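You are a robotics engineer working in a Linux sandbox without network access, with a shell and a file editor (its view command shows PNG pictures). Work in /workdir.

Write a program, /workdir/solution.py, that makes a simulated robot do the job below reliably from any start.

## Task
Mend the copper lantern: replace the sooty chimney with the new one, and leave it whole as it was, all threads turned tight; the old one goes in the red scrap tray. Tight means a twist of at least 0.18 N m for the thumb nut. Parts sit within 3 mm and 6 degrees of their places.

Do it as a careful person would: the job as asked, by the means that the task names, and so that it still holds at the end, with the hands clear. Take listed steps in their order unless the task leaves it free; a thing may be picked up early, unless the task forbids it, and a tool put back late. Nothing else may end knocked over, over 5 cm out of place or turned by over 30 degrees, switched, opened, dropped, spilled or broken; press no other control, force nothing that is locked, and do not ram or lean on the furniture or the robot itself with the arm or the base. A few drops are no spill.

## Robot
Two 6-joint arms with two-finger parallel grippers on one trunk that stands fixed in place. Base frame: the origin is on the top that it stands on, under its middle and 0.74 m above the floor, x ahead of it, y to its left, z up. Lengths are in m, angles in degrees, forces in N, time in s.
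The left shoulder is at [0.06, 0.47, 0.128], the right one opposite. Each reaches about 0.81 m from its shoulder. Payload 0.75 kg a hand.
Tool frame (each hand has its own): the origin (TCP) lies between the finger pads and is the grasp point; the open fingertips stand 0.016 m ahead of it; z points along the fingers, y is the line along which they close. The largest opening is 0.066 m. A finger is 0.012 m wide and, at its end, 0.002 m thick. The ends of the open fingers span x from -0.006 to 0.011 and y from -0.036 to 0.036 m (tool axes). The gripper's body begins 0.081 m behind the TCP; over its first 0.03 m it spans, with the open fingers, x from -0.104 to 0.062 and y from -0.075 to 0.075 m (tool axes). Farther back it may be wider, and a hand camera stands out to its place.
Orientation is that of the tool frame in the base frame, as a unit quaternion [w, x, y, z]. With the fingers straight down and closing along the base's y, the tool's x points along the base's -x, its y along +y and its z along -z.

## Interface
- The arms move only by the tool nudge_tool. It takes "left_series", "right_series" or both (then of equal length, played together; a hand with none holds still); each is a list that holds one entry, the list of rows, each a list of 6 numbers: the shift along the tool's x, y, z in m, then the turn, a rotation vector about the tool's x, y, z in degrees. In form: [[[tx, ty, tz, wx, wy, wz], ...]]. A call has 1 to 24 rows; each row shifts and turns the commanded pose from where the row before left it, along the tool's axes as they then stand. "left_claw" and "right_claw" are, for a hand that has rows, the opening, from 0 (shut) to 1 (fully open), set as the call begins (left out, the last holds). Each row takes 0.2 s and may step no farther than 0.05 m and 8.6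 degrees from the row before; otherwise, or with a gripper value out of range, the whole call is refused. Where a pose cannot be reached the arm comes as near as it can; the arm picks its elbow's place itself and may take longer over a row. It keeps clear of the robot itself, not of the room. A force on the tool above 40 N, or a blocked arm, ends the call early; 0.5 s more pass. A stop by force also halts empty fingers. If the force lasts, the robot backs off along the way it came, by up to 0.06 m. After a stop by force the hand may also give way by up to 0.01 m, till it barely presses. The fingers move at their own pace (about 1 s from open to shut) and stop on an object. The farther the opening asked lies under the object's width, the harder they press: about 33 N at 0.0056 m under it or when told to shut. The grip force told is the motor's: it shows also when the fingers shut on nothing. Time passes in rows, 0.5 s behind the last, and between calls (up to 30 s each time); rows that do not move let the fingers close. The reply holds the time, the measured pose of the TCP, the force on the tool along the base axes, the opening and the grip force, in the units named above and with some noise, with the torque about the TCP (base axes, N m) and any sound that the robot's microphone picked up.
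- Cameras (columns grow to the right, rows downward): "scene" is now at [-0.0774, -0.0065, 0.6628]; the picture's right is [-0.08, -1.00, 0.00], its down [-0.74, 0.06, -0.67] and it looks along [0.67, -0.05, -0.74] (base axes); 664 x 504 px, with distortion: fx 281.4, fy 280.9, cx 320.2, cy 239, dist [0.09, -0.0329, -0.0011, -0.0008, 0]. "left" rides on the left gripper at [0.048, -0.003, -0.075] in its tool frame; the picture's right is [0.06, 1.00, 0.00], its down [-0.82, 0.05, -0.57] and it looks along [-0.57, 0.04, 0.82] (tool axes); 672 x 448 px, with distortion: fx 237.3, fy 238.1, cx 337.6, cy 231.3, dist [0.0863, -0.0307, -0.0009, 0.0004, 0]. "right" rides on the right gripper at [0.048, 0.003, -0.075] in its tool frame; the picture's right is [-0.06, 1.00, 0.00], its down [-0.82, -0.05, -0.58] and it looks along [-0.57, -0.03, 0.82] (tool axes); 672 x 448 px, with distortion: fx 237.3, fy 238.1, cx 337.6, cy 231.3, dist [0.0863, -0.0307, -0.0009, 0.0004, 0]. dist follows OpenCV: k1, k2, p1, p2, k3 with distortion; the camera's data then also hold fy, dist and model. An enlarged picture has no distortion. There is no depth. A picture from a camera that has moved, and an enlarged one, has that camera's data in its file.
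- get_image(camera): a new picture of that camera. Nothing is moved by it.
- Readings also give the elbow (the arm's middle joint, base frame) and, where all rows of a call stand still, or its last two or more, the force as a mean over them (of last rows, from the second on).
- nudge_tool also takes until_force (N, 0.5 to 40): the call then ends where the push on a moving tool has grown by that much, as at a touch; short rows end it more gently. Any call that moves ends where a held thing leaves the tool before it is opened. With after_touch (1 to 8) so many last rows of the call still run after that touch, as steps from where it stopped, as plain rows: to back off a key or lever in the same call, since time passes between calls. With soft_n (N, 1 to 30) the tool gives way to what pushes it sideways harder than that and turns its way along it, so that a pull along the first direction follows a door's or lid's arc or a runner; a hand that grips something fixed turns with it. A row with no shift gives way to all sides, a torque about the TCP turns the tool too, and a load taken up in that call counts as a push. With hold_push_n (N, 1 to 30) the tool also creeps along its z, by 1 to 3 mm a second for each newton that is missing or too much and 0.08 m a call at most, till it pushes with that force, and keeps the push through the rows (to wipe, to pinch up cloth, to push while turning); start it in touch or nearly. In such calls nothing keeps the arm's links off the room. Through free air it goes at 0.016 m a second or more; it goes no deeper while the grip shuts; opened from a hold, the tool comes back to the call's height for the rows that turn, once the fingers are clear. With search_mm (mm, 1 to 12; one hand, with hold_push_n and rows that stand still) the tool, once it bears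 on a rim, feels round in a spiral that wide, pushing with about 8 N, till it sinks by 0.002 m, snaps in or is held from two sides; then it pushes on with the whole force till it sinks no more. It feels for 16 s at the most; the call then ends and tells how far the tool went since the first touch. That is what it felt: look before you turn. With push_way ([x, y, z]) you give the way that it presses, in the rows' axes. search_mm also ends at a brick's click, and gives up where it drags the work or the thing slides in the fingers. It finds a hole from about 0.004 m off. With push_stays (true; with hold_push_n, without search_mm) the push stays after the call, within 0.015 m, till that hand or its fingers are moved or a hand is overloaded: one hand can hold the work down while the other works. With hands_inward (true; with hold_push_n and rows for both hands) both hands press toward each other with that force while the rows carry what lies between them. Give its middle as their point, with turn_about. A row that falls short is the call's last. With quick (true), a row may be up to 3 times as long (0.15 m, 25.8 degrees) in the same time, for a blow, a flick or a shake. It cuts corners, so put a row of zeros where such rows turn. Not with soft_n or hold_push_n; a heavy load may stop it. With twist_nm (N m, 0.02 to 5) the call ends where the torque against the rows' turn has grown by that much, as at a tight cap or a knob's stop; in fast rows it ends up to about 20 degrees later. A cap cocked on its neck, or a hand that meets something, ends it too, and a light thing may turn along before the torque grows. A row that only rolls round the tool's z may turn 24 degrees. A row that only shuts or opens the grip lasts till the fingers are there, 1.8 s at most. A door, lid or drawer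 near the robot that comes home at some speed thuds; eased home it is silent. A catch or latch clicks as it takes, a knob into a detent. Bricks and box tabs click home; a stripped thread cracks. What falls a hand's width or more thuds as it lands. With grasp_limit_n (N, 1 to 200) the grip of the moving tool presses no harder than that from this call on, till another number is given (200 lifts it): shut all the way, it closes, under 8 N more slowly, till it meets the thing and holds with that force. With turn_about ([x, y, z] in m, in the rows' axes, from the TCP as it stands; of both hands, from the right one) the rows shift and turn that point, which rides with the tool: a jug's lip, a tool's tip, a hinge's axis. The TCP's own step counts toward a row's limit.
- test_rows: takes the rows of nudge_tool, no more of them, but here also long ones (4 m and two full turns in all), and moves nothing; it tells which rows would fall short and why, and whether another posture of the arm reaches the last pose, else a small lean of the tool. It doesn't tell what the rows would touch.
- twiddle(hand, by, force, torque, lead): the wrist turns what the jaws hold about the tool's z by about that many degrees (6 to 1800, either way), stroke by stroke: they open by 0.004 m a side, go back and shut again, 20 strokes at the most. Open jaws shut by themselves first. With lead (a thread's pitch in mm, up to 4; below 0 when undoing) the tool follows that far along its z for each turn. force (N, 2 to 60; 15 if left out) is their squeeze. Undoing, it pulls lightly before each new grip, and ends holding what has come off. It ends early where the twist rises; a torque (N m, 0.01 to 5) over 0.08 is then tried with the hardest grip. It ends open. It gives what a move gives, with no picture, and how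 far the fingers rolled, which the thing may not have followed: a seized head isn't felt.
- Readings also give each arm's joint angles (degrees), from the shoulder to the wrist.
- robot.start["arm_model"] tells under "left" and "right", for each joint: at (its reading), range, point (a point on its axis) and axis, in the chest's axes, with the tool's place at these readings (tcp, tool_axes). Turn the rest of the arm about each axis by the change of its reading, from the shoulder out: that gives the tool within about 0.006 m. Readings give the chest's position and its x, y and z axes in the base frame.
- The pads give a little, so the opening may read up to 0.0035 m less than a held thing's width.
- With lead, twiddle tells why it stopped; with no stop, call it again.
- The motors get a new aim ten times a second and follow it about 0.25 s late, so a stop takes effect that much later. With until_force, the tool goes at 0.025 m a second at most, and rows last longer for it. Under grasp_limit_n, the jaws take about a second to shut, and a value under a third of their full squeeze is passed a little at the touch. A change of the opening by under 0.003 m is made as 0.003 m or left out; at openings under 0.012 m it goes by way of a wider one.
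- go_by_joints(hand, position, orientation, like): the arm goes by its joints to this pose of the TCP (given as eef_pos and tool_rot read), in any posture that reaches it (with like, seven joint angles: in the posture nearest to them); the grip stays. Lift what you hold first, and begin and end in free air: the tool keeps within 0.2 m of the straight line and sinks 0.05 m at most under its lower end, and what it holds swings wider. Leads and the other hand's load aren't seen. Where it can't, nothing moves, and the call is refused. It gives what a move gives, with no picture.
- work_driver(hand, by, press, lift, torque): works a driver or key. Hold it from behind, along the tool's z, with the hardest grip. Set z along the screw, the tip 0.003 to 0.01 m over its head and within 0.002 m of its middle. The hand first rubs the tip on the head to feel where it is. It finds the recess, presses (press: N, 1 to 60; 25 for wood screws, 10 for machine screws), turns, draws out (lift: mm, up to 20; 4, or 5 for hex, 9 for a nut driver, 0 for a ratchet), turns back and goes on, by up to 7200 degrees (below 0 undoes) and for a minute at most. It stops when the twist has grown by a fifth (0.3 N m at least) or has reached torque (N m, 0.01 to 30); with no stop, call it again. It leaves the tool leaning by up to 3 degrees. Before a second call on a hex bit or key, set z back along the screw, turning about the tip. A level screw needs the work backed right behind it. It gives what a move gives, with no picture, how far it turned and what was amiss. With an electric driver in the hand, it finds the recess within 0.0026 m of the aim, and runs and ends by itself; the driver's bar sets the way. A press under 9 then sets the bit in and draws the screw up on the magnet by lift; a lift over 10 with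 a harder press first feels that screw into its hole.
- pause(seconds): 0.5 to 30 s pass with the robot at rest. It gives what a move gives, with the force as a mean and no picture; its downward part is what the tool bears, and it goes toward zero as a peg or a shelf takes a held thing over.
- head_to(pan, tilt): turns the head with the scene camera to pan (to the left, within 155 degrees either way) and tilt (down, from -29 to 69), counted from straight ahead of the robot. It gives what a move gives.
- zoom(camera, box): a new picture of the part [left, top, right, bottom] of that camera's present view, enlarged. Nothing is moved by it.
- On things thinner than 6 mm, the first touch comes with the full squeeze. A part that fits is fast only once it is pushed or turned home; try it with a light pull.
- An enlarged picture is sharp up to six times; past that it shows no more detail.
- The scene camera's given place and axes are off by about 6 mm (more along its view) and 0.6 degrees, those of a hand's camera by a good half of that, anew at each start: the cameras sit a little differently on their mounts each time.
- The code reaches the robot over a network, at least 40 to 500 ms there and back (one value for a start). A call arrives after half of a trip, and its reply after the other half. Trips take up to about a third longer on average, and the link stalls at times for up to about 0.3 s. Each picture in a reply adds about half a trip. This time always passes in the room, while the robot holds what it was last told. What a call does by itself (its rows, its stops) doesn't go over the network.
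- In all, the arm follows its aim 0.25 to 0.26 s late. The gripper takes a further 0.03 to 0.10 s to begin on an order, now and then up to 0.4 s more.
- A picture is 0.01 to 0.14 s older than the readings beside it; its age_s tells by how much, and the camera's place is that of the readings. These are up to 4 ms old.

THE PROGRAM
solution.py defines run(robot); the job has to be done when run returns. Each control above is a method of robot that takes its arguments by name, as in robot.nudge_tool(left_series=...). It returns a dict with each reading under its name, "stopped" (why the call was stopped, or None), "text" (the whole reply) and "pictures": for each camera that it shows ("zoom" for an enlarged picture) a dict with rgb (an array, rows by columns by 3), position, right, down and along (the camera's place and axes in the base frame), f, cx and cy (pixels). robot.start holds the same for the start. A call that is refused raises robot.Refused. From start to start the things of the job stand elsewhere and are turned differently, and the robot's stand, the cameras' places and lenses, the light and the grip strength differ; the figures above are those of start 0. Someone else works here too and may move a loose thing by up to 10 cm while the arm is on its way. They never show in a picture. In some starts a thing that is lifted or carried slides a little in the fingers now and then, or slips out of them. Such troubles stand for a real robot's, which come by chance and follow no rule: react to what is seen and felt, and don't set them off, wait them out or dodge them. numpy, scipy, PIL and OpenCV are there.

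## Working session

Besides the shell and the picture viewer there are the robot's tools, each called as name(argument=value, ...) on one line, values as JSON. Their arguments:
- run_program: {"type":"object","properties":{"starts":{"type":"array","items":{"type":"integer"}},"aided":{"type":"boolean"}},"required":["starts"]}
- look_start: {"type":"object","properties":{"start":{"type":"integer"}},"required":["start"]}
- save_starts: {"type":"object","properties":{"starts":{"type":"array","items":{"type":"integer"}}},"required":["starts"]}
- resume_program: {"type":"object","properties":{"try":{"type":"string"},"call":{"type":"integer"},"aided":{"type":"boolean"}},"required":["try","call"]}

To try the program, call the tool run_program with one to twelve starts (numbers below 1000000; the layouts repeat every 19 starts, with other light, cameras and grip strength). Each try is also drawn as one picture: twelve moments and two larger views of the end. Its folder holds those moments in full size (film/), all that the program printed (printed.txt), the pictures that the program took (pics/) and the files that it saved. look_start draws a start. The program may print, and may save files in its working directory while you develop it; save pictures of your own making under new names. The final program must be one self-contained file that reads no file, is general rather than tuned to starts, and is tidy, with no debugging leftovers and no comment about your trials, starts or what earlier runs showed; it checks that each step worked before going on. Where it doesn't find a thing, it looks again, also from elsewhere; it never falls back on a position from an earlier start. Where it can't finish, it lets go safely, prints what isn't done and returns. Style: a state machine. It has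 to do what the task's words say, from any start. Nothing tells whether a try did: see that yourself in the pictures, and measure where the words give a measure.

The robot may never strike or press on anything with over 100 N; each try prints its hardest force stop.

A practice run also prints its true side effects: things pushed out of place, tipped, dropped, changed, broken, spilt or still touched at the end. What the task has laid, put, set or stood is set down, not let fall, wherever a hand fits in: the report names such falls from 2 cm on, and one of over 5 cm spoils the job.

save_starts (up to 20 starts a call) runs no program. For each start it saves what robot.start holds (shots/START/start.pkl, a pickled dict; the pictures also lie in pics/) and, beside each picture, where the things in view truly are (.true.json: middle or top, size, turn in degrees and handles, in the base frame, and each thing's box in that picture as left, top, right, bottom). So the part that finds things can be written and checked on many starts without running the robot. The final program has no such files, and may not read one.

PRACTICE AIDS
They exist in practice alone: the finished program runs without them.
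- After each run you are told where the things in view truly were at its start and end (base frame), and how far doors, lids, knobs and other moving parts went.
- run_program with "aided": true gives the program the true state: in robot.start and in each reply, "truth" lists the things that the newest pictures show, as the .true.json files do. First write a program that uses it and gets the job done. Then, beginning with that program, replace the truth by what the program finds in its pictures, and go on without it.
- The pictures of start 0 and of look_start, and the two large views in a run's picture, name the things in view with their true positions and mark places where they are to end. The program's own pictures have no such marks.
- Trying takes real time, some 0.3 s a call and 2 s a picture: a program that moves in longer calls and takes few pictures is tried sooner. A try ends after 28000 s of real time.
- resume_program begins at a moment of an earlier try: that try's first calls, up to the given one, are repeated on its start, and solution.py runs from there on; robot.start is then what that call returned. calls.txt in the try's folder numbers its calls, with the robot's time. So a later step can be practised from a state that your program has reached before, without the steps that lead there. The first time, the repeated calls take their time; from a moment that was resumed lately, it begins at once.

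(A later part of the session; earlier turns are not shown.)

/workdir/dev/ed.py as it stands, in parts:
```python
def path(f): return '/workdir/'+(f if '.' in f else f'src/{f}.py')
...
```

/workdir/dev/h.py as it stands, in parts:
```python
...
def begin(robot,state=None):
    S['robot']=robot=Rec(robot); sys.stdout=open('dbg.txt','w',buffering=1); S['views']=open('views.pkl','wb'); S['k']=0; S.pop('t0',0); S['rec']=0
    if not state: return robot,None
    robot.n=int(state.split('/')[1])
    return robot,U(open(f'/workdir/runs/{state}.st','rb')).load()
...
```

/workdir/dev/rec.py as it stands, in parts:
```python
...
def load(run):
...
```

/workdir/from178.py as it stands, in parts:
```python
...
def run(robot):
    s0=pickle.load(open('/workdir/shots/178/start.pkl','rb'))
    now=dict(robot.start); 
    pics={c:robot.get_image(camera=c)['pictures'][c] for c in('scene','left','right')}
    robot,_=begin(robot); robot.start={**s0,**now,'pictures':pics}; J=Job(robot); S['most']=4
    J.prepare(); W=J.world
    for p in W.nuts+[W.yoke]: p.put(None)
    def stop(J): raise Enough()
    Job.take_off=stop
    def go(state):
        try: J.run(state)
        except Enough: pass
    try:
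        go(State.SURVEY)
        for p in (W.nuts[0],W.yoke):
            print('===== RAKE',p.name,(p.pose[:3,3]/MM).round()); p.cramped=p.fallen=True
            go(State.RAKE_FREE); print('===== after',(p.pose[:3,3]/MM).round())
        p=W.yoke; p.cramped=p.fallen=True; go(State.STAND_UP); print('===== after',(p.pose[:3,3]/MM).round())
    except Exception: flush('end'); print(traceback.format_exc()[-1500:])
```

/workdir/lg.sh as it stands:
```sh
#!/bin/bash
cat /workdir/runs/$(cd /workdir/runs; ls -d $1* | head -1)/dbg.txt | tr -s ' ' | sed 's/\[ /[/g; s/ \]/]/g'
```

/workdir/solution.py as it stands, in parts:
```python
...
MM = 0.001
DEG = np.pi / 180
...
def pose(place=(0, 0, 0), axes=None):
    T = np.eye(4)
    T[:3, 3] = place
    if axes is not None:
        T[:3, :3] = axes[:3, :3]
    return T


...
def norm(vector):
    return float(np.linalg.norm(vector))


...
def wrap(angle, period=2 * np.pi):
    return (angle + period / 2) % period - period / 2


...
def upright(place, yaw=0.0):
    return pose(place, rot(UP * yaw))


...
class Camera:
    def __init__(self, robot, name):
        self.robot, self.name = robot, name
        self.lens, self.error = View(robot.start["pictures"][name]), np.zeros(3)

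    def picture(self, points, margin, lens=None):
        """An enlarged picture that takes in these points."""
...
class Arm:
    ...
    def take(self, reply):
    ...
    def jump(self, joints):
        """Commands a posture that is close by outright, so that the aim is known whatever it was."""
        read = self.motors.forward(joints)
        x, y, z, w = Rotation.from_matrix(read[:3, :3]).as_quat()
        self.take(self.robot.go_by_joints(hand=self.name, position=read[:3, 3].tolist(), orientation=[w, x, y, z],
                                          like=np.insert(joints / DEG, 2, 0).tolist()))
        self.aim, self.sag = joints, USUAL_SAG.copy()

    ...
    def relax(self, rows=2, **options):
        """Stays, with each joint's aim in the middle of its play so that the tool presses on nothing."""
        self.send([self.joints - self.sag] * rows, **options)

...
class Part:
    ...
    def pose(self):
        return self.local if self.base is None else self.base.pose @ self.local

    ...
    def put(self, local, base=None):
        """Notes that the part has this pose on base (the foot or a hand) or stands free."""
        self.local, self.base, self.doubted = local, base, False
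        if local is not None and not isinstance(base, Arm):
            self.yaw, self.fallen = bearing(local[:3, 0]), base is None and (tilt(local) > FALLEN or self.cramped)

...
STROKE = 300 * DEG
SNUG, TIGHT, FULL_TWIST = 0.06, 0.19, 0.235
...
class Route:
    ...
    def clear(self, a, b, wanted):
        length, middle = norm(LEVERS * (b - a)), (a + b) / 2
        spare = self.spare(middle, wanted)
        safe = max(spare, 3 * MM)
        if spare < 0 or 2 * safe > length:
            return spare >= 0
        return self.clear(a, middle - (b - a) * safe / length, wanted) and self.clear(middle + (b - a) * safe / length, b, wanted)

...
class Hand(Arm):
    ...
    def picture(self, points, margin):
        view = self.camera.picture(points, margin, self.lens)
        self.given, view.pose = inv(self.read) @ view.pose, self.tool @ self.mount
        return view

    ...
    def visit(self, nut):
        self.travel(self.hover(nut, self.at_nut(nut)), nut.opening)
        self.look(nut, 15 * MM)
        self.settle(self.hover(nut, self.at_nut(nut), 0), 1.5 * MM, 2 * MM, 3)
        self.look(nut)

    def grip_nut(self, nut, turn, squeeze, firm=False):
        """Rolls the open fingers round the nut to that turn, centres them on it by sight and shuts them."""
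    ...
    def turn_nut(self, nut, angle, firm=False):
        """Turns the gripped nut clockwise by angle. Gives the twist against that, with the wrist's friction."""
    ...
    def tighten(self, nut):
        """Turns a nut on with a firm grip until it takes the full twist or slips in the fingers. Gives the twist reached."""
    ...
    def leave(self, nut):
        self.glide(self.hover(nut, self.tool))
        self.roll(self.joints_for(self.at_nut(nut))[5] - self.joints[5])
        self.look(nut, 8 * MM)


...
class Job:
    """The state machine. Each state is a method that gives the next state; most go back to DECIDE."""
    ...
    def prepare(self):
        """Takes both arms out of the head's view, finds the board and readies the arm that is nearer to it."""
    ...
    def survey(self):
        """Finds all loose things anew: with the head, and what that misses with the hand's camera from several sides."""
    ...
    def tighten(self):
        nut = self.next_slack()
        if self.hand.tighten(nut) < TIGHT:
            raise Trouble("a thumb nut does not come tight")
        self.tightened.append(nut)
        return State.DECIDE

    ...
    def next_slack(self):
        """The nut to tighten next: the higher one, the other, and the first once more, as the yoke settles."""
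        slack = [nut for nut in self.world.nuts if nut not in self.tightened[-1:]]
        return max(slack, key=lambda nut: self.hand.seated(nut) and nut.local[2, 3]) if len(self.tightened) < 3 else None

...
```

run_program(starts=[188,189,190,191,192,193,194,195,196,197,198,199], aided=false)

```text
start 188: the program ran to its end; ended at 1446 s after 1061 calls; force stops 0; side effects: none; picture: runs/052_start188/film.png
truly, at the start (base frame, m): new chimney middle [0.281, 0.088, 0.046], turned -122.0 degrees; ribbed amber globe middle [0.255, -0.071, 0.093], turned 45.0 degrees; copper cowl middle [0.255, -0.071, 0.152], turned 45.0 degrees; brass yoke middle [0.255, -0.071, 0.189], turned 45.0 degrees; thumb nut middle [0.219, -0.106, 0.184], turned 45.0 degrees; thumb nut middle [0.29, -0.035, 0.184], turned 45.0 degrees; sooty chimney middle [0.255, -0.071, 0.084], turned 45.0 degrees; scrap top [0.42, 0.028, 0.014], turned 148.0 degrees; lantern foot middle [0.255, -0.071, 0.1], turned 45.0 degrees; red scrap tray middle [0.42, 0.028, 0.023], turned 148.0 degrees; grey work board middle [0.283, -0.099, 0.005], turned 45.0 degrees; lantern leaflet middle [0.276, 0.358, 0.133], turned 39.0 degrees
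truly, at the end (base frame, m): new chimney middle [0.256, -0.072, 0.084], turned -118.0 degrees; ribbed amber globe middle [0.256, -0.07, 0.093], turned 45.0 degrees; copper cowl middle [0.256, -0.07, 0.152], turned 42.0 degrees; brass yoke middle [0.256, -0.071, 0.189], turned 43.0 degrees; thumb nut middle [0.219, -0.105, 0.185], turned -22.0 degrees; thumb nut middle [0.293, -0.037, 0.184], turned 56.0 degrees; sooty chimney middle [0.395, 0.035, 0.05], turned -44.0 degrees; scrap top [0.42, 0.028, 0.014], turned 148.0 degrees; lantern leaflet middle [0.276, 0.358, 0.133], turned 39.0 degrees
PUT_ON: stopped in row 5 (right hand): the held thing left the tool; the commanded pose is now the measured one
PUT_ON: stopped in row 5 (right hand): the held thing left the tool; the commanded pose is now the measured one
The lantern is mended.

start 189: the program ran to its end; ended at 1393 s after 1116 calls; force stops 0; side effects: none; picture: runs/052_start189/film.png
truly, at the start (base frame, m): new chimney middle [0.322, 0.027, 0.046], turned 7.0 degrees; ribbed amber globe middle [0.255, -0.071, 0.093], turned 45.0 degrees; copper cowl middle [0.255, -0.071, 0.152], turned 45.0 degrees; brass yoke middle [0.255, -0.071, 0.189], turned 45.0 degrees; thumb nut middle [0.219, -0.106, 0.184], turned 45.0 degrees; thumb nut middle [0.29, -0.035, 0.184], turned 45.0 degrees; sooty chimney middle [0.255, -0.071, 0.084], turned 45.0 degrees; scrap top [0.481, 0.014, 0.014], turned 45.0 degrees; lantern foot middle [0.255, -0.071, 0.1], turned 45.0 degrees; grey work board middle [0.283, -0.099, 0.005], turned 45.0 degrees; red scrap tray middle [0.481, 0.014, 0.023], turned 45.0 degrees; lantern leaflet middle [0.288, 0.409, 0.133], turned 48.0 degrees
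truly, at the end (base frame, m): new chimney middle [0.254, -0.071, 0.084], turned -131.0 degrees; ribbed amber globe middle [0.254, -0.071, 0.093], turned 47.0 degrees; copper cowl middle [0.254, -0.072, 0.152], turned 48.0 degrees; brass yoke middle [0.254, -0.072, 0.189], turned 43.0 degrees; thumb nut middle [0.218, -0.106, 0.184], turned -96.0 degrees; thumb nut middle [0.29, -0.037, 0.184], turned 151.0 degrees; sooty chimney middle [0.474, -0.005, 0.05], turned -54.0 degrees; scrap top [0.481, 0.014, 0.014], turned 45.0 degrees; lantern leaflet middle [0.288, 0.409, 0.133], turned 48.0 degrees
PUT_ON: stopped in row 23 (right hand): the held thing left the tool; the commanded pose is now the measured one
The lantern is mended.

start 190: the program ran to its end; ended at 1420 s after 986 calls; force stops 0; side effects: none; picture: runs/052_start190/film.png
truly, at the start (base frame, m): new chimney middle [0.379, 0.052, 0.046], turned -1.0 degrees; ribbed amber globe middle [0.29, -0.035, 0.093], turned 45.0 degrees; copper cowl middle [0.29, -0.035, 0.152], turned 45.0 degrees; brass yoke middle [0.29, -0.035, 0.189], turned 45.0 degrees; thumb nut middle [0.255, -0.071, 0.184], turned 45.0 degrees; thumb nut middle [0.325, 0.0, 0.184], turned 45.0 degrees; sooty chimney middle [0.29, -0.035, 0.084], turned 45.0 degrees; scrap top [0.417, 0.212, 0.014], turned 143.0 degrees; lantern foot middle [0.29, -0.035, 0.1], turned 45.0 degrees; red scrap tray middle [0.417, 0.212, 0.023], turned 143.0 degrees; grey work board middle [0.318, -0.064, 0.005], turned 45.0 degrees; lantern leaflet middle [0.328, 0.397, 0.133], turned 43.0 degrees
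truly, at the end (base frame, m): new chimney middle [0.285, -0.034, 0.084], turned 25.0 degrees; ribbed amber globe middle [0.285, -0.033, 0.093], turned 42.0 degrees; copper cowl middle [0.285, -0.032, 0.152], turned 45.0 degrees; brass yoke middle [0.285, -0.032, 0.189], turned 46.0 degrees; thumb nut middle [0.25, -0.069, 0.185], turned -10.0 degrees; thumb nut middle [0.32, 0.003, 0.184], turned 71.0 degrees; sooty chimney middle [0.434, 0.186, 0.05], turned 82.0 degrees; scrap top [0.417, 0.212, 0.014], turned 142.0 degrees; lantern leaflet middle [0.328, 0.397, 0.133], turned 43.0 degrees
The lantern is mended.

start 191: the simulator could not run this start; take another

start 192: the simulator could not run this start; take another

start 193: the program ran to its end; ended at 1619 s after 1030 calls; force stops 0; side effects: none; picture: runs/052_start193/film.png
truly, at the start (base frame, m): new chimney middle [0.232, 0.058, 0.046], turned 8.0 degrees; ribbed amber globe middle [0.255, -0.071, 0.093], turned 45.0 degrees; copper cowl middle [0.255, -0.071, 0.152], turned 45.0 degrees; brass yoke middle [0.255, -0.071, 0.189], turned 45.0 degrees; thumb nut middle [0.219, -0.106, 0.184], turned 45.0 degrees; thumb nut middle [0.29, -0.035, 0.184], turned 45.0 degrees; sooty chimney middle [0.255, -0.071, 0.084], turned 45.0 degrees; scrap top [0.416, 0.033, 0.014], turned 23.0 degrees; lantern foot middle [0.255, -0.071, 0.1], turned 45.0 degrees; grey work board middle [0.283, -0.099, 0.005], turned 45.0 degrees; red scrap tray middle [0.416, 0.033, 0.023], turned 23.0 degrees; lantern leaflet middle [0.313, 0.351, 0.133], turned 49.0 degrees
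truly, at the end (base frame, m): new chimney middle [0.254, -0.072, 0.084], turned -115.0 degrees; ribbed amber globe middle [0.255, -0.071, 0.093], turned 40.0 degrees; copper cowl middle [0.255, -0.071, 0.152], turned 53.0 degrees; brass yoke middle [0.254, -0.072, 0.189], turned 44.0 degrees; thumb nut middle [0.219, -0.107, 0.184], turned -118.0 degrees; thumb nut middle [0.29, -0.037, 0.185], turned 160.0 degrees; sooty chimney middle [0.4, 0.016, 0.05], turned 43.0 degrees; scrap top [0.416, 0.032, 0.014], turned 23.0 degrees; lantern leaflet middle [0.313, 0.351, 0.133], turned 49.0 degrees
PUT_ON: the thumb nut is not where it was
TIGHTEN: a thumb nut does not come tight
TIGHTEN: a thumb nut does not come tight
The lantern is mended.

start 194: the program ran to its end; ended at 1515 s after 1037 calls; force stops 0; side effects: none; picture: runs/052_start194/film.png
truly, at the start (base frame, m): new chimney middle [0.4, 0.071, 0.046], turned 49.0 degrees; ribbed amber globe middle [0.325, 0.0, 0.093], turned 45.0 degrees; copper cowl middle [0.325, 0.0, 0.152], turned 45.0 degrees; brass yoke middle [0.325, 0.0, 0.189], turned 45.0 degrees; thumb nut middle [0.29, -0.035, 0.184], turned 45.0 degrees; thumb nut middle [0.361, 0.035, 0.184], turned 45.0 degrees; sooty chimney middle [0.325, 0.0, 0.084], turned 45.0 degrees; scrap top [0.552, 0.085, 0.014], turned 45.0 degrees; lantern foot middle [0.325, 0.0, 0.1], turned 45.0 degrees; grey work board middle [0.354, -0.028, 0.005], turned 45.0 degrees; red scrap tray middle [0.552, 0.085, 0.023], turned 45.0 degrees
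truly, at the end (base frame, m): new chimney middle [0.325, -0.002, 0.084], turned 32.0 degrees; ribbed amber globe middle [0.326, -0.001, 0.093], turned 47.0 degrees; copper cowl middle [0.326, 0.0, 0.152], turned 42.0 degrees; brass yoke middle [0.325, -0.001, 0.189], turned 42.0 degrees; thumb nut middle [0.288, -0.034, 0.185], turned -15.0 degrees; thumb nut middle [0.363, 0.032, 0.184], turned 45.0 degrees; sooty chimney middle [0.539, 0.054, 0.05], turned 80.0 degrees; scrap top [0.552, 0.085, 0.014], turned 45.0 degrees; lantern leaflet middle [0.288, 0.583, 0.133], turned 112.0 degrees
PUT_ON: stopped in row 6 (right hand): the held thing left the tool; the commanded pose is now the measured one
The lantern is mended.

start 195: the program ran to its end; ended at 1272 s after 967 calls; force stops 0; side effects: none; picture: runs/052_start195/film.png
truly, at the start (base frame, m): new chimney middle [0.332, 0.092, 0.046], turned 45.0 degrees; ribbed amber globe middle [0.255, -0.071, 0.093], turned 45.0 degrees; copper cowl middle [0.255, -0.071, 0.152], turned 45.0 degrees; brass yoke middle [0.255, -0.071, 0.189], turned 45.0 degrees; thumb nut middle [0.219, -0.106, 0.184], turned 45.0 degrees; thumb nut middle [0.29, -0.035, 0.184], turned 45.0 degrees; sooty chimney middle [0.255, -0.071, 0.084], turned 45.0 degrees; scrap top [0.392, 0.013, 0.014], turned -123.0 degrees; lantern leaflet middle [0.273, 0.359, 0.133], turned 39.0 degrees
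truly, at the end (base frame, m): new chimney middle [0.255, -0.071, 0.084], turned 119.0 degrees; ribbed amber globe middle [0.255, -0.072, 0.093], turned 44.0 degrees; copper cowl middle [0.256, -0.073, 0.152], turned 24.0 degrees; brass yoke middle [0.254, -0.072, 0.189], turned 44.0 degrees; thumb nut middle [0.29, -0.037, 0.185], turned 159.0 degrees; thumb nut middle [0.218, -0.107, 0.184], turned -111.0 degrees; sooty chimney middle [0.371, 0.0, 0.05], turned 26.0 degrees; scrap top [0.392, 0.013, 0.014], turned -124.0 degrees; lantern leaflet middle [0.273, 0.359, 0.133], turned 39.0 degrees
PUT_ON: the cowl is not where it was
TIGHTEN: a thumb nut does not come tight
The lantern is mended.

start 196: the program ran to its end; ended at 1421 s after 982 calls; force stops 0; side effects: none; picture: runs/052_start196/film.png
truly, at the start (base frame, m): new chimney middle [0.39, 0.066, 0.046], turned 75.0 degrees; ribbed amber globe middle [0.255, -0.071, 0.093], turned 45.0 degrees; copper cowl middle [0.255, -0.071, 0.152], turned 45.0 degrees; brass yoke middle [0.255, -0.071, 0.189], turned 45.0 degrees; thumb nut middle [0.219, -0.106, 0.184], turned 45.0 degrees; thumb nut middle [0.29, -0.035, 0.184], turned 45.0 degrees; sooty chimney middle [0.255, -0.071, 0.084], turned 45.0 degrees; scrap top [0.481, 0.014, 0.014], turned 45.0 degrees; lantern leaflet middle [0.277, 0.369, 0.133], turned 57.0 degrees
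truly, at the end (base frame, m): new chimney middle [0.248, -0.071, 0.084], turned 82.0 degrees; ribbed amber globe middle [0.248, -0.07, 0.093], turned 58.0 degrees; copper cowl middle [0.249, -0.07, 0.152], turned 52.0 degrees; brass yoke middle [0.248, -0.071, 0.189], turned 49.0 degrees; thumb nut middle [0.216, -0.109, 0.185], turned -20.0 degrees; thumb nut middle [0.281, -0.033, 0.184], turned 49.0 degrees; sooty chimney middle [0.472, -0.006, 0.05], turned -61.0 degrees; scrap top [0.481, 0.014, 0.014], turned 45.0 degrees; lantern leaflet middle [0.277, 0.369, 0.133], turned 57.0 degrees
The lantern is mended.

start 197: the program ran to its end; ended at 1341 s after 966 calls; force stops 0; side effects: none; picture: runs/052_start197/film.png
truly, at the start (base frame, m): new chimney middle [0.311, 0.081, 0.046], turned -114.0 degrees; ribbed amber globe middle [0.255, -0.071, 0.093], turned 45.0 degrees; copper cowl middle [0.255, -0.071, 0.152], turned 45.0 degrees; brass yoke middle [0.255, -0.071, 0.189], turned 45.0 degrees; thumb nut middle [0.219, -0.106, 0.184], turned 45.0 degrees; thumb nut middle [0.29, -0.035, 0.184], turned 45.0 degrees; sooty chimney middle [0.255, -0.071, 0.084], turned 45.0 degrees; scrap top [0.406, -0.004, 0.014], turned 59.0 degrees; lantern foot middle [0.255, -0.071, 0.1], turned 45.0 degrees; grey work board middle [0.283, -0.099, 0.005], turned 45.0 degrees; red scrap tray middle [0.406, -0.004, 0.023], turned 59.0 degrees; lantern leaflet middle [0.297, 0.351, 0.133], turned 46.0 degrees
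truly, at the end (base frame, m): new chimney middle [0.254, -0.072, 0.084], turned -116.0 degrees; ribbed amber globe middle [0.254, -0.071, 0.093], turned 50.0 degrees; copper cowl middle [0.254, -0.071, 0.152], turned 53.0 degrees; brass yoke middle [0.253, -0.072, 0.189], turned 48.0 degrees; thumb nut middle [0.22, -0.109, 0.185], turned -4.0 degrees; thumb nut middle [0.288, -0.035, 0.184], turned 48.0 degrees; sooty chimney middle [0.386, -0.017, 0.05], turned 18.0 degrees; scrap top [0.406, -0.004, 0.014], turned 59.0 degrees; lantern leaflet middle [0.297, 0.351, 0.133], turned 46.0 degrees
PUT_ON: the thumb nut is not where it was
The lantern is mended.

start 198: the program ran to its end; ended at 1491 s after 1022 calls; force stops 0; side effects: none; picture: runs/052_start198/film.png
truly, at the start (base frame, m): new chimney middle [0.18, -0.062, 0.046], turned -47.0 degrees; ribbed amber globe middle [0.29, -0.035, 0.093], turned 45.0 degrees; copper cowl middle [0.29, -0.035, 0.152], turned 45.0 degrees; brass yoke middle [0.29, -0.035, 0.189], turned 45.0 degrees; thumb nut middle [0.255, -0.071, 0.184], turned 45.0 degrees; thumb nut middle [0.325, 0.0, 0.184], turned 45.0 degrees; sooty chimney middle [0.29, -0.035, 0.084], turned 45.0 degrees; scrap top [0.413, 0.151, 0.014], turned 127.0 degrees; lantern foot middle [0.29, -0.035, 0.1], turned 45.0 degrees; grey work board middle [0.318, -0.064, 0.005], turned 45.0 degrees; red scrap tray middle [0.413, 0.151, 0.023], turned 127.0 degrees; lantern leaflet middle [0.363, 0.399, 0.133], turned 44.0 degrees
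truly, at the end (base frame, m): new chimney middle [0.289, -0.036, 0.084], turned -103.0 degrees; ribbed amber globe middle [0.289, -0.035, 0.093], turned 49.0 degrees; copper cowl middle [0.29, -0.035, 0.152], turned 49.0 degrees; brass yoke middle [0.289, -0.035, 0.189], turned 48.0 degrees; thumb nut middle [0.256, -0.072, 0.185], turned -21.0 degrees; thumb nut middle [0.323, 0.002, 0.184], turned 42.0 degrees; sooty chimney middle [0.412, 0.13, 0.05], turned 41.0 degrees; scrap top [0.413, 0.151, 0.014], turned 127.0 degrees; lantern leaflet middle [0.363, 0.399, 0.133], turned 44.0 degrees
The lantern is mended.

start 199: the program ran to its end; ended at 1329 s after 927 calls; force stops 0; side effects: none; picture: runs/052_start199/film.png
truly, at the start (base frame, m): new chimney middle [0.138, -0.12, 0.046], turned -105.0 degrees; ribbed amber globe middle [0.255, -0.071, 0.093], turned 45.0 degrees; copper cowl middle [0.255, -0.071, 0.152], turned 45.0 degrees; brass yoke middle [0.255, -0.071, 0.189], turned 45.0 degrees; thumb nut middle [0.219, -0.106, 0.184], turned 45.0 degrees; thumb nut middle [0.29, -0.035, 0.184], turned 45.0 degrees; sooty chimney middle [0.255, -0.071, 0.084], turned 45.0 degrees; scrap top [0.359, 0.136, 0.014], turned 8.0 degrees; lantern leaflet middle [0.285, 0.393, 0.133], turned 45.0 degrees
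truly, at the end (base frame, m): new chimney middle [0.255, -0.073, 0.084], turned 164.0 degrees; ribbed amber globe middle [0.256, -0.072, 0.093], turned 43.0 degrees; copper cowl middle [0.255, -0.072, 0.152], turned 47.0 degrees; brass yoke middle [0.255, -0.072, 0.189], turned 44.0 degrees; thumb nut middle [0.219, -0.107, 0.185], turned -24.0 degrees; thumb nut middle [0.291, -0.038, 0.184], turned 66.0 degrees; sooty chimney middle [0.338, 0.124, 0.05], turned -38.0 degrees; scrap top [0.359, 0.136, 0.014], turned 8.0 degrees; lantern leaflet middle [0.285, 0.393, 0.133], turned 45.0 degrees
The lantern is mended.
```

```bash
cd /workdir; cat twchk.py; cat tw.sh; for s in 189 193 195; do echo == $s; grep -v nudge_tool runs/052_start$s/calls.txt | tail -75 | awk '{printf "%s:%s:%s ", $1,int($2),substr($4,1,1)}'; echo; done
```

```text
import sys; sys.path[:0]=['/workdir/dev']
from h import *
def run(robot):
    robot,J=resume(robot); out=open('hy.txt','w',buffering=1); W=J.world
    def P(*a): print(*a,file=out)
    def yaw(nut):
        A.picture(nut.points,12*MM); t=robot.last['truth']; t=t['things'] if isinstance(t,dict) else t
        return min((norm(np.subtract(x['centre'],nut.pose[:3,3])),x['yaw']) for x in t if x['name']=='thumb nut')[1]
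    def ladder(nut,levels):
        A.visit(nut); L=[]
        for tq in levels:
            A.grip_nut(nut,30*DEG,60,firm=True); y=yaw(nut); t0=A.reply['time']
            r=robot.twiddle(hand=A.name,by=30,force=60,torque=tq,lead=1); A.take(r)
            T=[l for l in r['text'].split('\n') if l.startswith(('stopped','fingers rolled','strokes'))]
            A.jump(A.joints-A.sag); A.relax(opening=nut.opening)
            d=wrap(y-yaw(nut),360); nut.put(nut.local@upright([0,0,0],-d*DEG),nut.base)
            L.append(f"{tq}: turned {d:.0f} ({'; '.join(T).replace('stopped: the twist at the wrist rose to the torque asked for','rose').replace('fingers rolled: ','r').replace('strokes: ','s')}, {r['time']-t0:.0f}s)")
        P('  ',' | '.join(L)); A.leave(nut)
    try:
        J.prepare(); J.survey(); A=J.hand
        P('initial'); ladder(W.nuts[0],(0.14,0.18))
        for nut in W.nuts: A.unscrew(nut)
        for nut in W.nuts: A.run_down(nut)
        L=[]
        while J.next_slack():
            nut=J.next_slack(); t=A.tighten(nut); L.append(round(t,3))
            if t>=TIGHT or len(L)>5: J.tightened.append(nut)
        P('mine',L,'free',round(np.median(A.free_twists),3))
        for nut in J.tightened[1:]: ladder(nut,(0.18,0.22,0.27))
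    except Exception: P(traceback.format_exc()[-1500:])
#!/bin/bash
/workdir/lg.sh $1 | grep -E "twist 6 " | awk '{printf "%s ", $3*1000}'; /workdir/lg.sh $1 | sed -n '/^TIGHTEN/,$p' | grep -E "twist|look th|TIGHTEN|left the|shut" | awk '{ if ($1=="twist") printf "%s%s ", ($2==8?"*":""),$3*1000; else if ($0 ~ /shut/) printf "\n "; else print "\n" $0 }' | grep -vE '^$|====='
== 189
555:759:z 557:761:z 563:768:z 567:775:z 569:777:z 580:787:z 583:790:z 592:798:z 596:802:z 597:803:z 600:806:z 603:810:z 605:812:z 615:827:z 623:840:z 631:853:z 640:866:z 641:866:z 644:873:z 646:875:z 651:880:z 656:894:z 659:896:z 672:909:z 676:912:z 677:913:z 681:922:z 684:925:z 686:928:z 698:945:z 708:959:z 717:972:z 725:985:z 734:998:z 744:1013:z 755:1028:z 756:1029:z 759:1034:z 761:1036:z 763:1037:z 780:1054:z 798:1072:z 814:1088:z 829:1102:z 847:1120:z 863:1136:z 878:1150:z 893:1165:z 908:1179:z 923:1194:z 940:1211:z 956:1226:z 973:1242:z 990:1259:z 1005:1274:z 1024:1291:z 1049:1313:z 1050:1314:z 1053:1318:z 1055:1321:z 1057:1322:z 1084:1346:z 1085:1347:z 1088:1352:z 1092:1356:z 1094:1357:z 1103:1367:z 1104:1367:z 1106:1371:z 1107:1372:z 1108:1375:z 1109:1378:z 1110:1380:z 1113:1386:z 1114:1386:z 
== 193
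688:1102:z 697:1117:z 706:1133:z 714:1147:z 724:1163:z 725:1164:z 728:1171:z 730:1173:z 735:1180:z 741:1195:z 744:1199:z 754:1210:z 758:1215:z 759:1216:z 762:1225:z 765:1229:z 767:1232:z 777:1249:z 786:1265:z 798:1284:z 807:1300:z 815:1314:z 826:1332:z 836:1348:z 837:1349:z 840:1354:z 844:1359:z 846:1361:z 864:1383:z 883:1405:z 897:1421:z 898:1422:z 901:1427:z 904:1431:z 906:1433:z 927:1456:z 928:1457:z 931:1463:z 934:1467:z 936:1469:z 950:1486:z 951:1487:g 955:1495:z 956:1496:z 957:1501:z 958:1504:z 959:1507:z 962:1513:z 963:1514:z 964:1515:z 967:1519:z 969:1522:z 971:1524:z 985:1540:z 986:1542:g 990:1550:z 991:1550:z 992:1556:z 993:1558:z 994:1560:z 997:1567:z 998:1568:z 999:1568:z 1002:1572:z 1004:1575:z 1006:1577:z 1017:1590:z 1018:1591:z 1020:1596:z 1021:1597:z 1022:1600:z 1023:1602:z 1024:1604:z 1027:1611:z 1028:1612:z 
== 195
590:799:z 594:806:z 596:808:z 605:816:z 609:821:z 610:821:z 613:825:z 616:828:z 618:831:z 627:845:z 635:857:z 645:872:z 653:884:z 662:898:z 671:911:z 681:924:z 682:925:z 685:934:z 687:935:z 695:943:z 699:957:z 703:961:z 716:973:z 720:976:z 734:989:z 738:994:z 739:994:z 743:1003:z 745:1005:z 747:1008:z 757:1022:z 767:1037:z 775:1050:z 784:1063:z 792:1076:z 801:1089:z 812:1104:z 813:1105:z 816:1109:z 820:1113:z 822:1114:z 837:1129:z 856:1147:z 870:1160:z 871:1161:g 875:1168:z 876:1168:z 877:1172:z 878:1174:z 879:1175:z 882:1181:z 883:1182:z 884:1182:z 887:1185:z 889:1187:z 891:1189:z 904:1201:z 905:1201:z 908:1206:z 910:1209:z 912:1210:z 933:1228:z 934:1229:z 937:1233:z 939:1235:z 941:1237:z 954:1248:z 955:1249:z 957:1253:z 958:1253:z 959:1256:z 960:1258:z 961:1259:z 964:1265:z 965:1266:z 
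```

View /workdir/runs/052_start193/film.png

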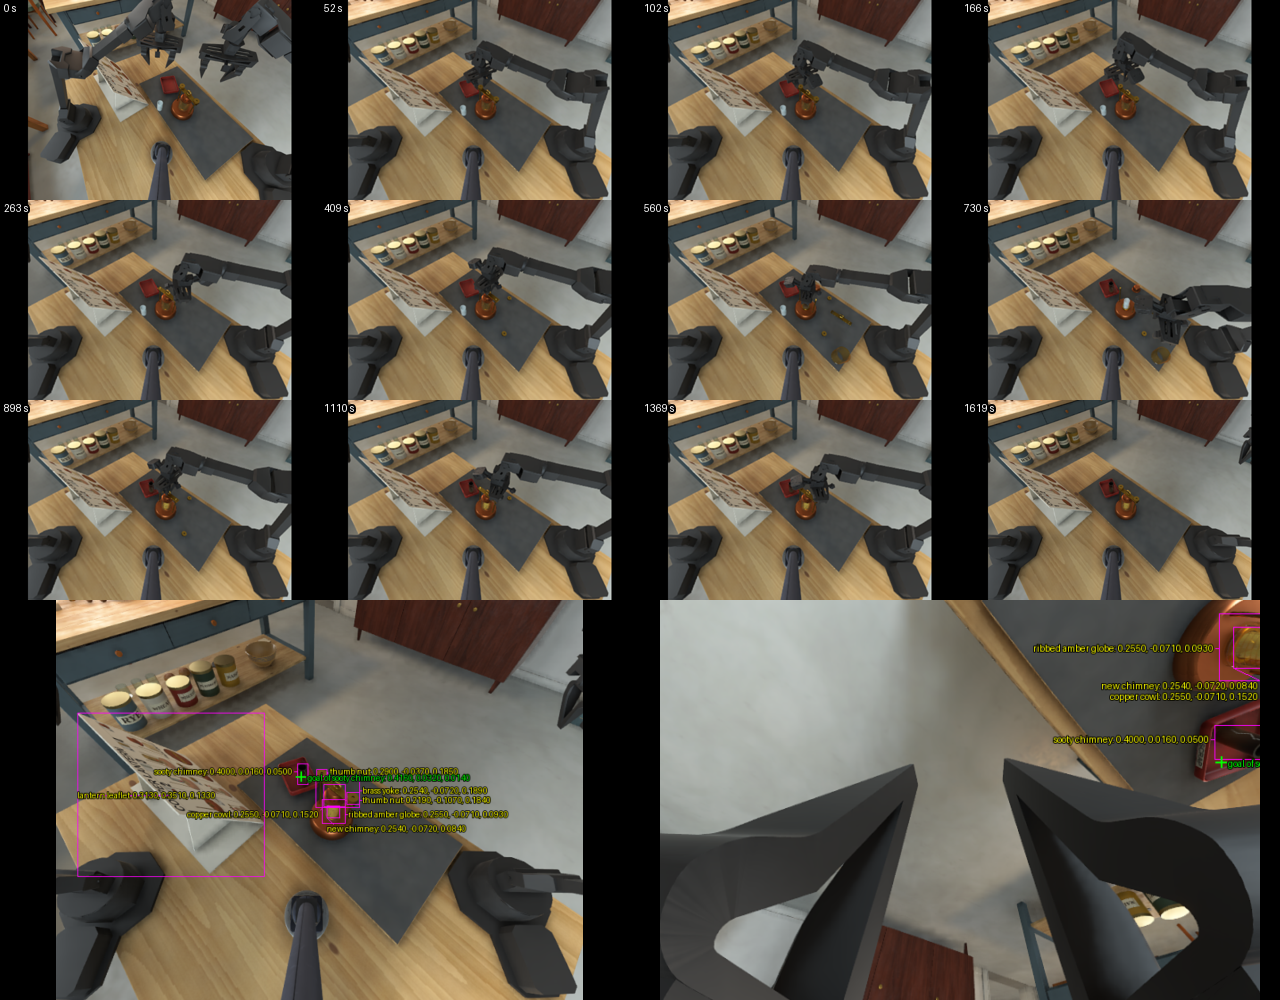

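```bash
cd /workdir && cat > twend.py <<'EOF'
import sys; sys.path[:0]=['/workdir/dev']
from h import *
def run(robot):
    s0=pickle.load(open('/workdir/shots/178/start.pkl','rb'))
    now=dict(robot.start)
    pics={c:robot.get_image(camera=c)['pictures'][c] for c in('scene','left','right')}
    robot,_=begin(robot); robot.start={**s0,**now,'pictures':pics}; J=Job(robot); W=J.world
    out=open('hy.txt','w',buffering=1)
    def P(*a): print(*a,file=out)
    def yaw(nut):
        A.picture(nut.points,12*MM); t=robot.last['truth']; t=t['things'] if isinstance(t,dict) else t
        return min((norm(np.subtract(x['centre'],nut.pose[:3,3])),x['yaw']) for x in t if x['name']=='thumb nut')[1]
    def ladder(nut,levels):
        A.visit(nut); L=[]
        for tq in levels:
            A.grip_nut(nut,30*DEG,60,firm=True); y=yaw(nut); t0=A.reply['time']; g=A.squeeze
            r=robot.twiddle(hand=A.name,by=30,force=60,torque=tq,lead=1); A.take(r)
            T=[l for l in r['text'].split('\n') if l.startswith(('stopped','fingers rolled','strokes'))]
            A.jump(A.joints-A.sag); A.relax(opening=nut.opening)
            d=wrap(y-yaw(nut),360); nut.put(nut.local@upright([0,0,0],-d*DEG),nut.base)
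            L.append(f"{tq}: turned {d:.0f} grip {g} ({'; '.join(T).replace('stopped: the twist at the wrist rose to the torque asked for','rose').replace('fingers rolled: ','r').replace('strokes: ','s')}, {r['time']-t0:.0f}s)")
        P('  ',' | '.join(L)); A.leave(nut)
    try:
        J.prepare(); W.new.put(W.new.seat,W.foot); W.old.put(None); J.survey(); A=J.hand
        P('as left')
        for nut in W.nuts: ladder(nut,(0.18,0.21))
        for rep in range(2):
            for nut in W.nuts:
                A.visit(nut); A.grip_nut(nut,-30*DEG,60,firm=True); A.turn_nut(nut,-60*DEG,firm=True); A.relax(opening=nut.opening)
                A.grip_nut(nut,-STROKE/2,12); A.turn_nut(nut,-STROKE); A.turn_nut(nut,STROKE/2-6*DEG); A.free_twists.append(A.turn_nut(nut,6*DEG))
                A.turn_nut(nut,STROKE/2-30*DEG); A.relax(opening=nut.opening); A.leave(nut)
            L=[]; J.tightened.clear()
            while J.next_slack():
                nut=J.next_slack(); t=A.tighten(nut); L.append((round(t,3),yaw(nut)))
                if t>=TIGHT or len(L)>5: J.tightened.append(nut)
            P('mine',L,'free',np.round(A.free_twists,3).tolist())
    except Exception: P(traceback.format_exc()[-1500:])
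EOF
cp twend.py solution.py; tail -2 runs/052_start193/calls.txt runs/052_start195/calls.txt 2>/dev/null || (tail -n2 runs/052_start193/calls.txt; tail -n2 runs/052_start195/calls.txt)
```

```text
1029 1615.3 s nudge_tool
1030 1619.0 s nudge_tool
966 1268.5 s nudge_tool
967 1271.8 s nudge_tool
```

resume_program(try="052_start193", call=1030, aided=true)

```text
start 193: the program ran to its end; ended at 1882 s after 106 calls; force stops 0; side effects: ln nut0 is still touched; picture: runs/053_start193/film.png
truly, at the start (base frame, m): new chimney middle [0.232, 0.058, 0.046], turned 8.0 degrees; ribbed amber globe middle [0.255, -0.071, 0.093], turned 45.0 degrees; copper cowl middle [0.255, -0.071, 0.152], turned 45.0 degrees; brass yoke middle [0.255, -0.071, 0.189], turned 45.0 degrees; thumb nut middle [0.219, -0.106, 0.184], turned 45.0 degrees; thumb nut middle [0.29, -0.035, 0.184], turned 45.0 degrees; sooty chimney middle [0.255, -0.071, 0.084], turned 45.0 degrees; scrap top [0.416, 0.033, 0.014], turned 23.0 degrees; lantern foot middle [0.255, -0.071, 0.1], turned 45.0 degrees; grey work board middle [0.283, -0.099, 0.005], turned 45.0 degrees; red scrap tray middle [0.416, 0.033, 0.023], turned 23.0 degrees; lantern leaflet middle [0.313, 0.351, 0.133], turned 49.0 degrees
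truly, at the end (base frame, m): new chimney middle [0.249, -0.08, 0.084], turned -106.0 degrees; ribbed amber globe middle [0.249, -0.079, 0.093], turned 49.0 degrees; copper cowl middle [0.249, -0.079, 0.152], turned 62.0 degrees; brass yoke middle [0.248, -0.08, 0.189], turned 54.0 degrees; thumb nut middle [0.219, -0.12, 0.184], turned -109.0 degrees; thumb nut middle [0.279, -0.04, 0.184], turned 149.0 degrees; sooty chimney middle [0.4, 0.016, 0.05], turned 43.0 degrees; scrap top [0.416, 0.032, 0.014], turned 23.0 degrees; lantern foot middle [0.249, -0.08, 0.1], turned 53.0 degrees; grey work board middle [0.283, -0.099, 0.005], turned 45.0 degrees; lantern leaflet middle [0.313, 0.351, 0.133], turned 49.0 degrees; red scrap tray middle [0.416, 0.032, 0.023], turned 23.0 degrees
```

resume_program(try="052_start195", call=967, aided=true)

```text
start 195: the program ran to its end; ended at 1629 s after 102 calls; force stops 0; side effects: none; picture: runs/054_start195/film.png
truly, at the start (base frame, m): new chimney middle [0.332, 0.092, 0.046], turned 45.0 degrees; ribbed amber globe middle [0.255, -0.071, 0.093], turned 45.0 degrees; copper cowl middle [0.255, -0.071, 0.152], turned 45.0 degrees; brass yoke middle [0.255, -0.071, 0.189], turned 45.0 degrees; thumb nut middle [0.219, -0.106, 0.184], turned 45.0 degrees; thumb nut middle [0.29, -0.035, 0.184], turned 45.0 degrees; sooty chimney middle [0.255, -0.071, 0.084], turned 45.0 degrees; scrap top [0.392, 0.013, 0.014], turned -123.0 degrees; lantern leaflet middle [0.273, 0.359, 0.133], turned 39.0 degrees
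truly, at the end (base frame, m): new chimney middle [0.231, -0.07, 0.084], turned 118.0 degrees; ribbed amber globe middle [0.232, -0.071, 0.093], turned 42.0 degrees; copper cowl middle [0.233, -0.072, 0.152], turned 22.0 degrees; brass yoke middle [0.232, -0.071, 0.189], turned 42.0 degrees; thumb nut middle [0.268, -0.037, 0.185], turned 155.0 degrees; thumb nut middle [0.194, -0.104, 0.184], turned -111.0 degrees; sooty chimney middle [0.371, 0.0, 0.05], turned 26.0 degrees; scrap top [0.392, 0.013, 0.014], turned -124.0 degrees; lantern foot middle [0.231, -0.07, 0.1], turned 42.0 degrees; grey work board middle [0.283, -0.099, 0.005], turned 45.0 degrees; red scrap tray middle [0.392, 0.013, 0.023], turned -124.0 degrees; lantern leaflet middle [0.273, 0.359, 0.133], turned 39.0 degrees
```

```bash
cd /workdir && cp built_052.py solution.py; for r in 053_start193 054_start195; do echo == $r; cat runs/$r/hy.txt | cut -c1-420; done
```

```text
== 053_start193
as left
   0.18: turned 2 grip 33.1 (r0.0; s2; rose, 55s) | 0.21: turned 0 grip 33.0 (r5.0; s2; rose, 36s)
   0.18: turned 12 grip 33.3 (r11.0; s2; rose, 18s) | 0.21: turned 0 grip 32.9 (r0.0; s2; rose, 18s)
Traceback (most recent call last):
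  File "solution.py", line 30, in run
    A.grip_nut(nut,-STROKE/2,12); A.turn_nut(nut,-STROKE); A.turn_nut(nut,STROKE/2-6*DEG); A.free_twists.append(A.turn_nut(nut,6*DEG))
                                  ~~~~~~~~~~^^^^^^^^^^^^^
  File "/workdir/dev/h.py", line 16, in g
    try: r=f(self,*a,**k); return r
           ~^^^^^^^^^^^^^
  File "/workdir/src/f_hand.py", line 648, in turn_nut
    self.roll(angle)
    ~~~~~~~~~^^^^^^^
  File "/workdir/src/d_arm.py", line 223, in roll
    self.send([self.aim + np.eye(6)[5] * angle * (k + 1) / count for k in range(count)], **options)
    ~~~~~~~~~^^^^^^^^^^^^^^^^^^^^^^^^^^^^^^^^^^^^^^^^^^^^^^^^^^^^^^^^^^^^^^^^^^^^^^^^^^^^^^^^^^^^^^
  File "/workdir/dev/h.py", line 16, in g
    try: r=f(self,*a,**k); return r
           ~^^^^^^^^^^^^^
  File "/workdir/src/d_arm.py", line 138, in send
    raise Trouble(self.reply["stopped"])
d_arm.Trouble: stopped in row 5 (right hand): the held thing left the tool; the commanded pose is now the measured one

== 054_start195
as left
   0.18: turned -1 grip 32.8 (r1.0; s3; stopped: the arm has no room for the strokes, 89s) | 0.21: turned 1 grip 32.8 (r2.0; s3, 71s)
   0.18: turned 1 grip 33.4 (r0.0; s2; rose, 18s) | 0.21: turned 9 grip 33.5 (stopped: the force on the tool changed by as much as was asked; the commanded pose is now the measured one; r1.0; s2, 66s)
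Traceback (most recent call last):
  File "solution.py", line 30, in run
    A.grip_nut(nut,-STROKE/2,12); A.turn_nut(nut,-STROKE); A.turn_nut(nut,STROKE/2-6*DEG); A.free_twists.append(A.turn_nut(nut,6*DEG))
                                                           ~~~~~~~~~~^^^^^^^^^^^^^^^^^^^^
  File "/workdir/dev/h.py", line 16, in g
    try: r=f(self,*a,**k); return r
           ~^^^^^^^^^^^^^
  File "/workdir/src/f_hand.py", line 648, in turn_nut
    self.roll(angle)
    ~~~~~~~~~^^^^^^^
  File "/workdir/src/d_arm.py", line 223, in roll
    self.send([self.aim + np.eye(6)[5] * angle * (k + 1) / count for k in range(count)], **options)
    ~~~~~~~~~^^^^^^^^^^^^^^^^^^^^^^^^^^^^^^^^^^^^^^^^^^^^^^^^^^^^^^^^^^^^^^^^^^^^^^^^^^^^^^^^^^^^^^
  File "/workdir/dev/h.py", line 16, in g
    try: r=f(self,*a,**k); return r
           ~^^^^^^^^^^^^^
  File "/workdir/src/d_arm.py", line 138, in send
    raise Trouble(self.reply["stopped"])
d_arm.Trouble: stopped in row 4 (right hand): the held thing left the tool; the commanded pose is now the measured one
```

```bash
cd /workdir && for r in $(ls -d runs/050_* | head -8); do b=$(basename $r); echo "=== $b"; cat $r/hy.txt | cut -c1-200 | sed 's/; s[0-9]//g; s/, [0-9]*s)/)/g'; ./tw.sh $b | grep -v "look" | tr '\n' '|' | sed 's/| |/|/g' | cut -c1-900; echo; done
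```

```text
=== 050_start176
initial
   0.14: turned 11 (r1.0; stopped: the grip shut on nothing) | 0.18: turned 17 (r2.0)
mine [np.float64(0.244), np.float64(0.248), np.float64(0.251)] free 0.057
   0.18: turned 1 (r0.0; rose) | 0.22: turned -4 (r2.0) | 0.27: turned 3 (stopped: the force on the tool changed by as much as was asked; the commanded pose is now the measured one; 
   0.18: turned 0 (r0.0; rose) | 0.22: turned 1 (r2.0) | 0.27: turned 2 (r8.0; stopped: the arm has no room for the strokes)
40 80 59 31 55 37 33 68 35 55 70 73 77 70 TIGHTEN -50| 63 81 *68 *49 *43 *66 *55 *55 *60 | 40 62 *60 *90 *62 *112 *97 *126 83 92 | 101 154 147 145 139 166 192 227 245 229 246 287 301 |TIGHTEN 50| 129 152 176 185 199 179 195 212 206 234 251 235 262 266 226 269 283 305 |TIGHTEN -50| 161 158 245 308 301 | | | |

=== 050_start177
initial
   0.14: turned 12 (r15.0; rose) | 0.18: turned 15 (r0.0; rose)
mine [np.float64(0.253), np.float64(0.249), np.float64(0.278)] free 0.078
   0.18: turned 0 (r0.0; rose) | 0.22: turned 3 (r0.0; rose) | 0.27: turned 7 (r2.0)
   0.18: turned 0 (r9.0; rose) | 0.22: turned -12 (stopped: the force on the tool changed by as much as was asked; the commanded pose is now the measured one; r16.0) | 0.27: turned 9
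73 70 49 53 104 74 56 69 98 83 118 88 105 95 TIGHTEN 50| 73 104 *100 *75 *96 *102 *96 *94 *124 | 96 132 *127 *90 *112 *99 *118 *89 *81 | 110 95 *115 *79 *100 *90 *100 *115 *77 | 124 77 *124 *87 *95 *73 *82 *101 *106 | 83 106 *94 *92 *88 *92 *70 *88 *93 | 108 78 *94 *106 *92 *111 *82 *102 *107 | 130 93 *111 *138 105 147 149 175 131 181 185 187 192 193 230 204 222 | 217 234 261 284 306 295 331 |TIGHTEN -50| 176 216 201 222 225 251 210 219 263 266 272 266 292 300 289 327 286 312 315 |TIGHTEN 50| 283 289 225 217 224 244 313 356 | | | |

=== 050_start178
initial
   0.14: turned 11 (r16.0; rose) | 0.18: turned 15 (r0.0; rose)
mine [np.float64(0.245), np.float64(0.244), np.float64(0.317)] free 0.095
   0.18: turned 6 (stopped: the force on the tool changed by as much as was asked; the commanded pose is now the measured one; r0.0) | 0.22: turned 3 (r0.0; rose) | 0.27: turned 5 (r
   0.18: turned 4 (r2.0) | 0.22: turned 5 (r16.0; rose) | 0.27: turned 1 (r0.0; rose)
116 90 81 63 91 63 106 83 96 110 102 102 94 98 TIGHTEN -50| 115 147 *117 *125 *111 *147 *79 *84 *149 | 68 136 *122 *116 *154 *145 *159 189 154 148 *177 | 179 173 168 179 178 200 288 239 258 309 301 324 251 340 324 |TIGHTEN 50| 252 237 241 261 286 270 280 303 330 338 |TIGHTEN -50| 234 151 218 222 311 411 | | | |

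=== 050_start180
initial
   0.14: turned 10 (r1.0; rose) | 0.18: turned 12 (r0.0; rose)
mine [np.float64(0.263), np.float64(0.254), np.float64(0.271)] free 0.128
   0.18: turned -1 (r0.0; rose) | 0.22: turned 3 (r2.0) | 0.27: turned 2 (r2.0; stopped: the grip shut on nothing)
   0.18: turned -1 (r0.0; rose) | 0.22: turned 0 (stopped: the force on the tool changed by as much as was asked; the commanded pose is now the measured one; r0.0) | 0.27: turned 0 (
150 126 146 130 119 115 152 123 123 149 114 162 177 116 TIGHTEN 50| 126 151 *150 *140 *140 *141 *128 *135 *132 | 144 146 *157 *161 *156 *133 *162 *125 *148 | 115 152 *150 *136 *94 *137 *129 *173 *163 | 99 135 *143 *141 *150 *164 *179 *151 *200 | 209 221 210 218 226 231 257 242 272 289 298 324 351 361 391 |TIGHTEN -50| 248 251 293 289 305 291 292 343 331 367 350 340 382 373 |TIGHTEN 50| 190 205 180 304 275 399 391 | | | |

=== 050_start181
initial
   0.14: turned 11 (r0.0; rose) | 0.18: turned 1 (r4.0; rose)
mine [np.float64(0.241), np.float64(0.252), np.float64(0.27)] free 0.109
   0.18: turned 1 (stopped: the force on the tool changed by as much as was asked; the commanded pose is now the measured one; r0.0) | 0.22: turned 2 (r0.0; rose) | 0.27: turned 3 (r
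   0.18: turned -1 (r0.0; rose) | 0.22: turned 3 (r2.0) | 0.27: turned 0 (r0.0; rose)
91 109 108 93 115 101 110 88 72 132 129 117 117 93 TIGHTEN -50| 104 141 *126 *119 *141 *123 *112 *106 *105 | 116 115 *110 *113 *130 *126 *105 *101 *121 | 144 164 *158 *151 *173 208 203 243 236 226 266 274 291 300 296 | 306 345 350 |TIGHTEN 50| 233 230 248 247 256 263 271 264 262 260 274 297 328 327 347 312 354 328 360 |TIGHTEN -50| 225 314 379 | | | |

=== 050_start182
initial
   0.14: turned 10 (r1.0; rose) | 0.18: turned 3 (r9.0)
mine [np.float64(0.259), np.float64(0.239), np.float64(0.297)] free 0.067
   0.18: turned 7 (r0.0; rose) | 0.22: turned 1 (stopped: the force on the tool changed by as much as was asked; the commanded pose is now the measured one; r0.0) | 0.27: turned 7 (r
   0.18: turned 1 (r8.0; rose) | 0.22: turned 3 (r12.0; rose) | 0.27: turned 4 (r30.0)
58 67 46 73 60 67 76 59 86 71 61 56 88 74 TIGHTEN -50| 76 55 *110 *81 *89 *92 *82 *105 *94 | 84 92 *87 *108 *123 *131 135 159 137 127 130 103 137 151 | 146 179 161 189 167 190 193 214 236 268 267 290 326 |TIGHTEN 50| 229 220 213 236 223 270 254 260 257 279 306 298 |TIGHTEN -50| 201 264 320 364 | | | |

=== 050_start184
initial
   0.14: turned 12 (r0.0; rose) | 0.18: turned 15 (r0.0; rose)
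mine [np.float64(0.261), np.float64(0.258), np.float64(0.255)] free 0.087
   0.18: turned 1 (r0.0; rose) | 0.22: turned 1 (r5.0; rose) | 0.27: turned 5 (r12.0; rose)
   0.18: turned -27 (r1.0; rose) | 0.22: turned 2 (r0.0; rose) | 0.27: turned 7 (r2.0)
97 86 61 97 87 27 68 81 100 88 74 82 91 97 TIGHTEN -50| 58 98 *70 *72 *100 *85 *82 *63 *77 | 54 68 *61 *107 *91 *76 *114 *123 *153 | 158 138 198 210 184 216 232 268 297 318 292 286 344 348 |TIGHTEN 50| 173 187 242 206 234 256 263 267 280 252 285 307 344 |TIGHTEN -50| 133 202 308 341 | | | |

=== 050_start186
initial
   0.14: turned 5 (r8.0; rose) | 0.18: turned 8 (stopped: the force on the tool changed by as much as was asked; the commanded pose is now the measured one; r9.0)
mine [np.float64(0.254), np.float64(0.277), np.float64(0.328)] free 0.114
   0.18: turned 0 (r0.0; rose) | 0.22: turned 2 (r0.0; rose) | 0.27: turned 3 (r15.0; rose)
   0.18: turned 0 (r8.0; rose) | 0.22: turned 1 (r0.0; rose) | 0.27: turned 0 (r8.0; rose)
115 148 102 131 108 96 141 91 107 121 141 116 113 86 TIGHTEN -50| 128 136 *139 *114 *134 *127 *120 *101 *111 | 99 117 *121 *114 *155 *131 *164 *167 *196 | 196 195 198 242 192 287 250 271 323 282 293 317 362 368 |TIGHTEN 50| 220 255 236 259 258 260 266 289 321 313 294 319 356 301 373 391 |TIGHTEN -50| 179 223 288 388 441 | | | |
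```

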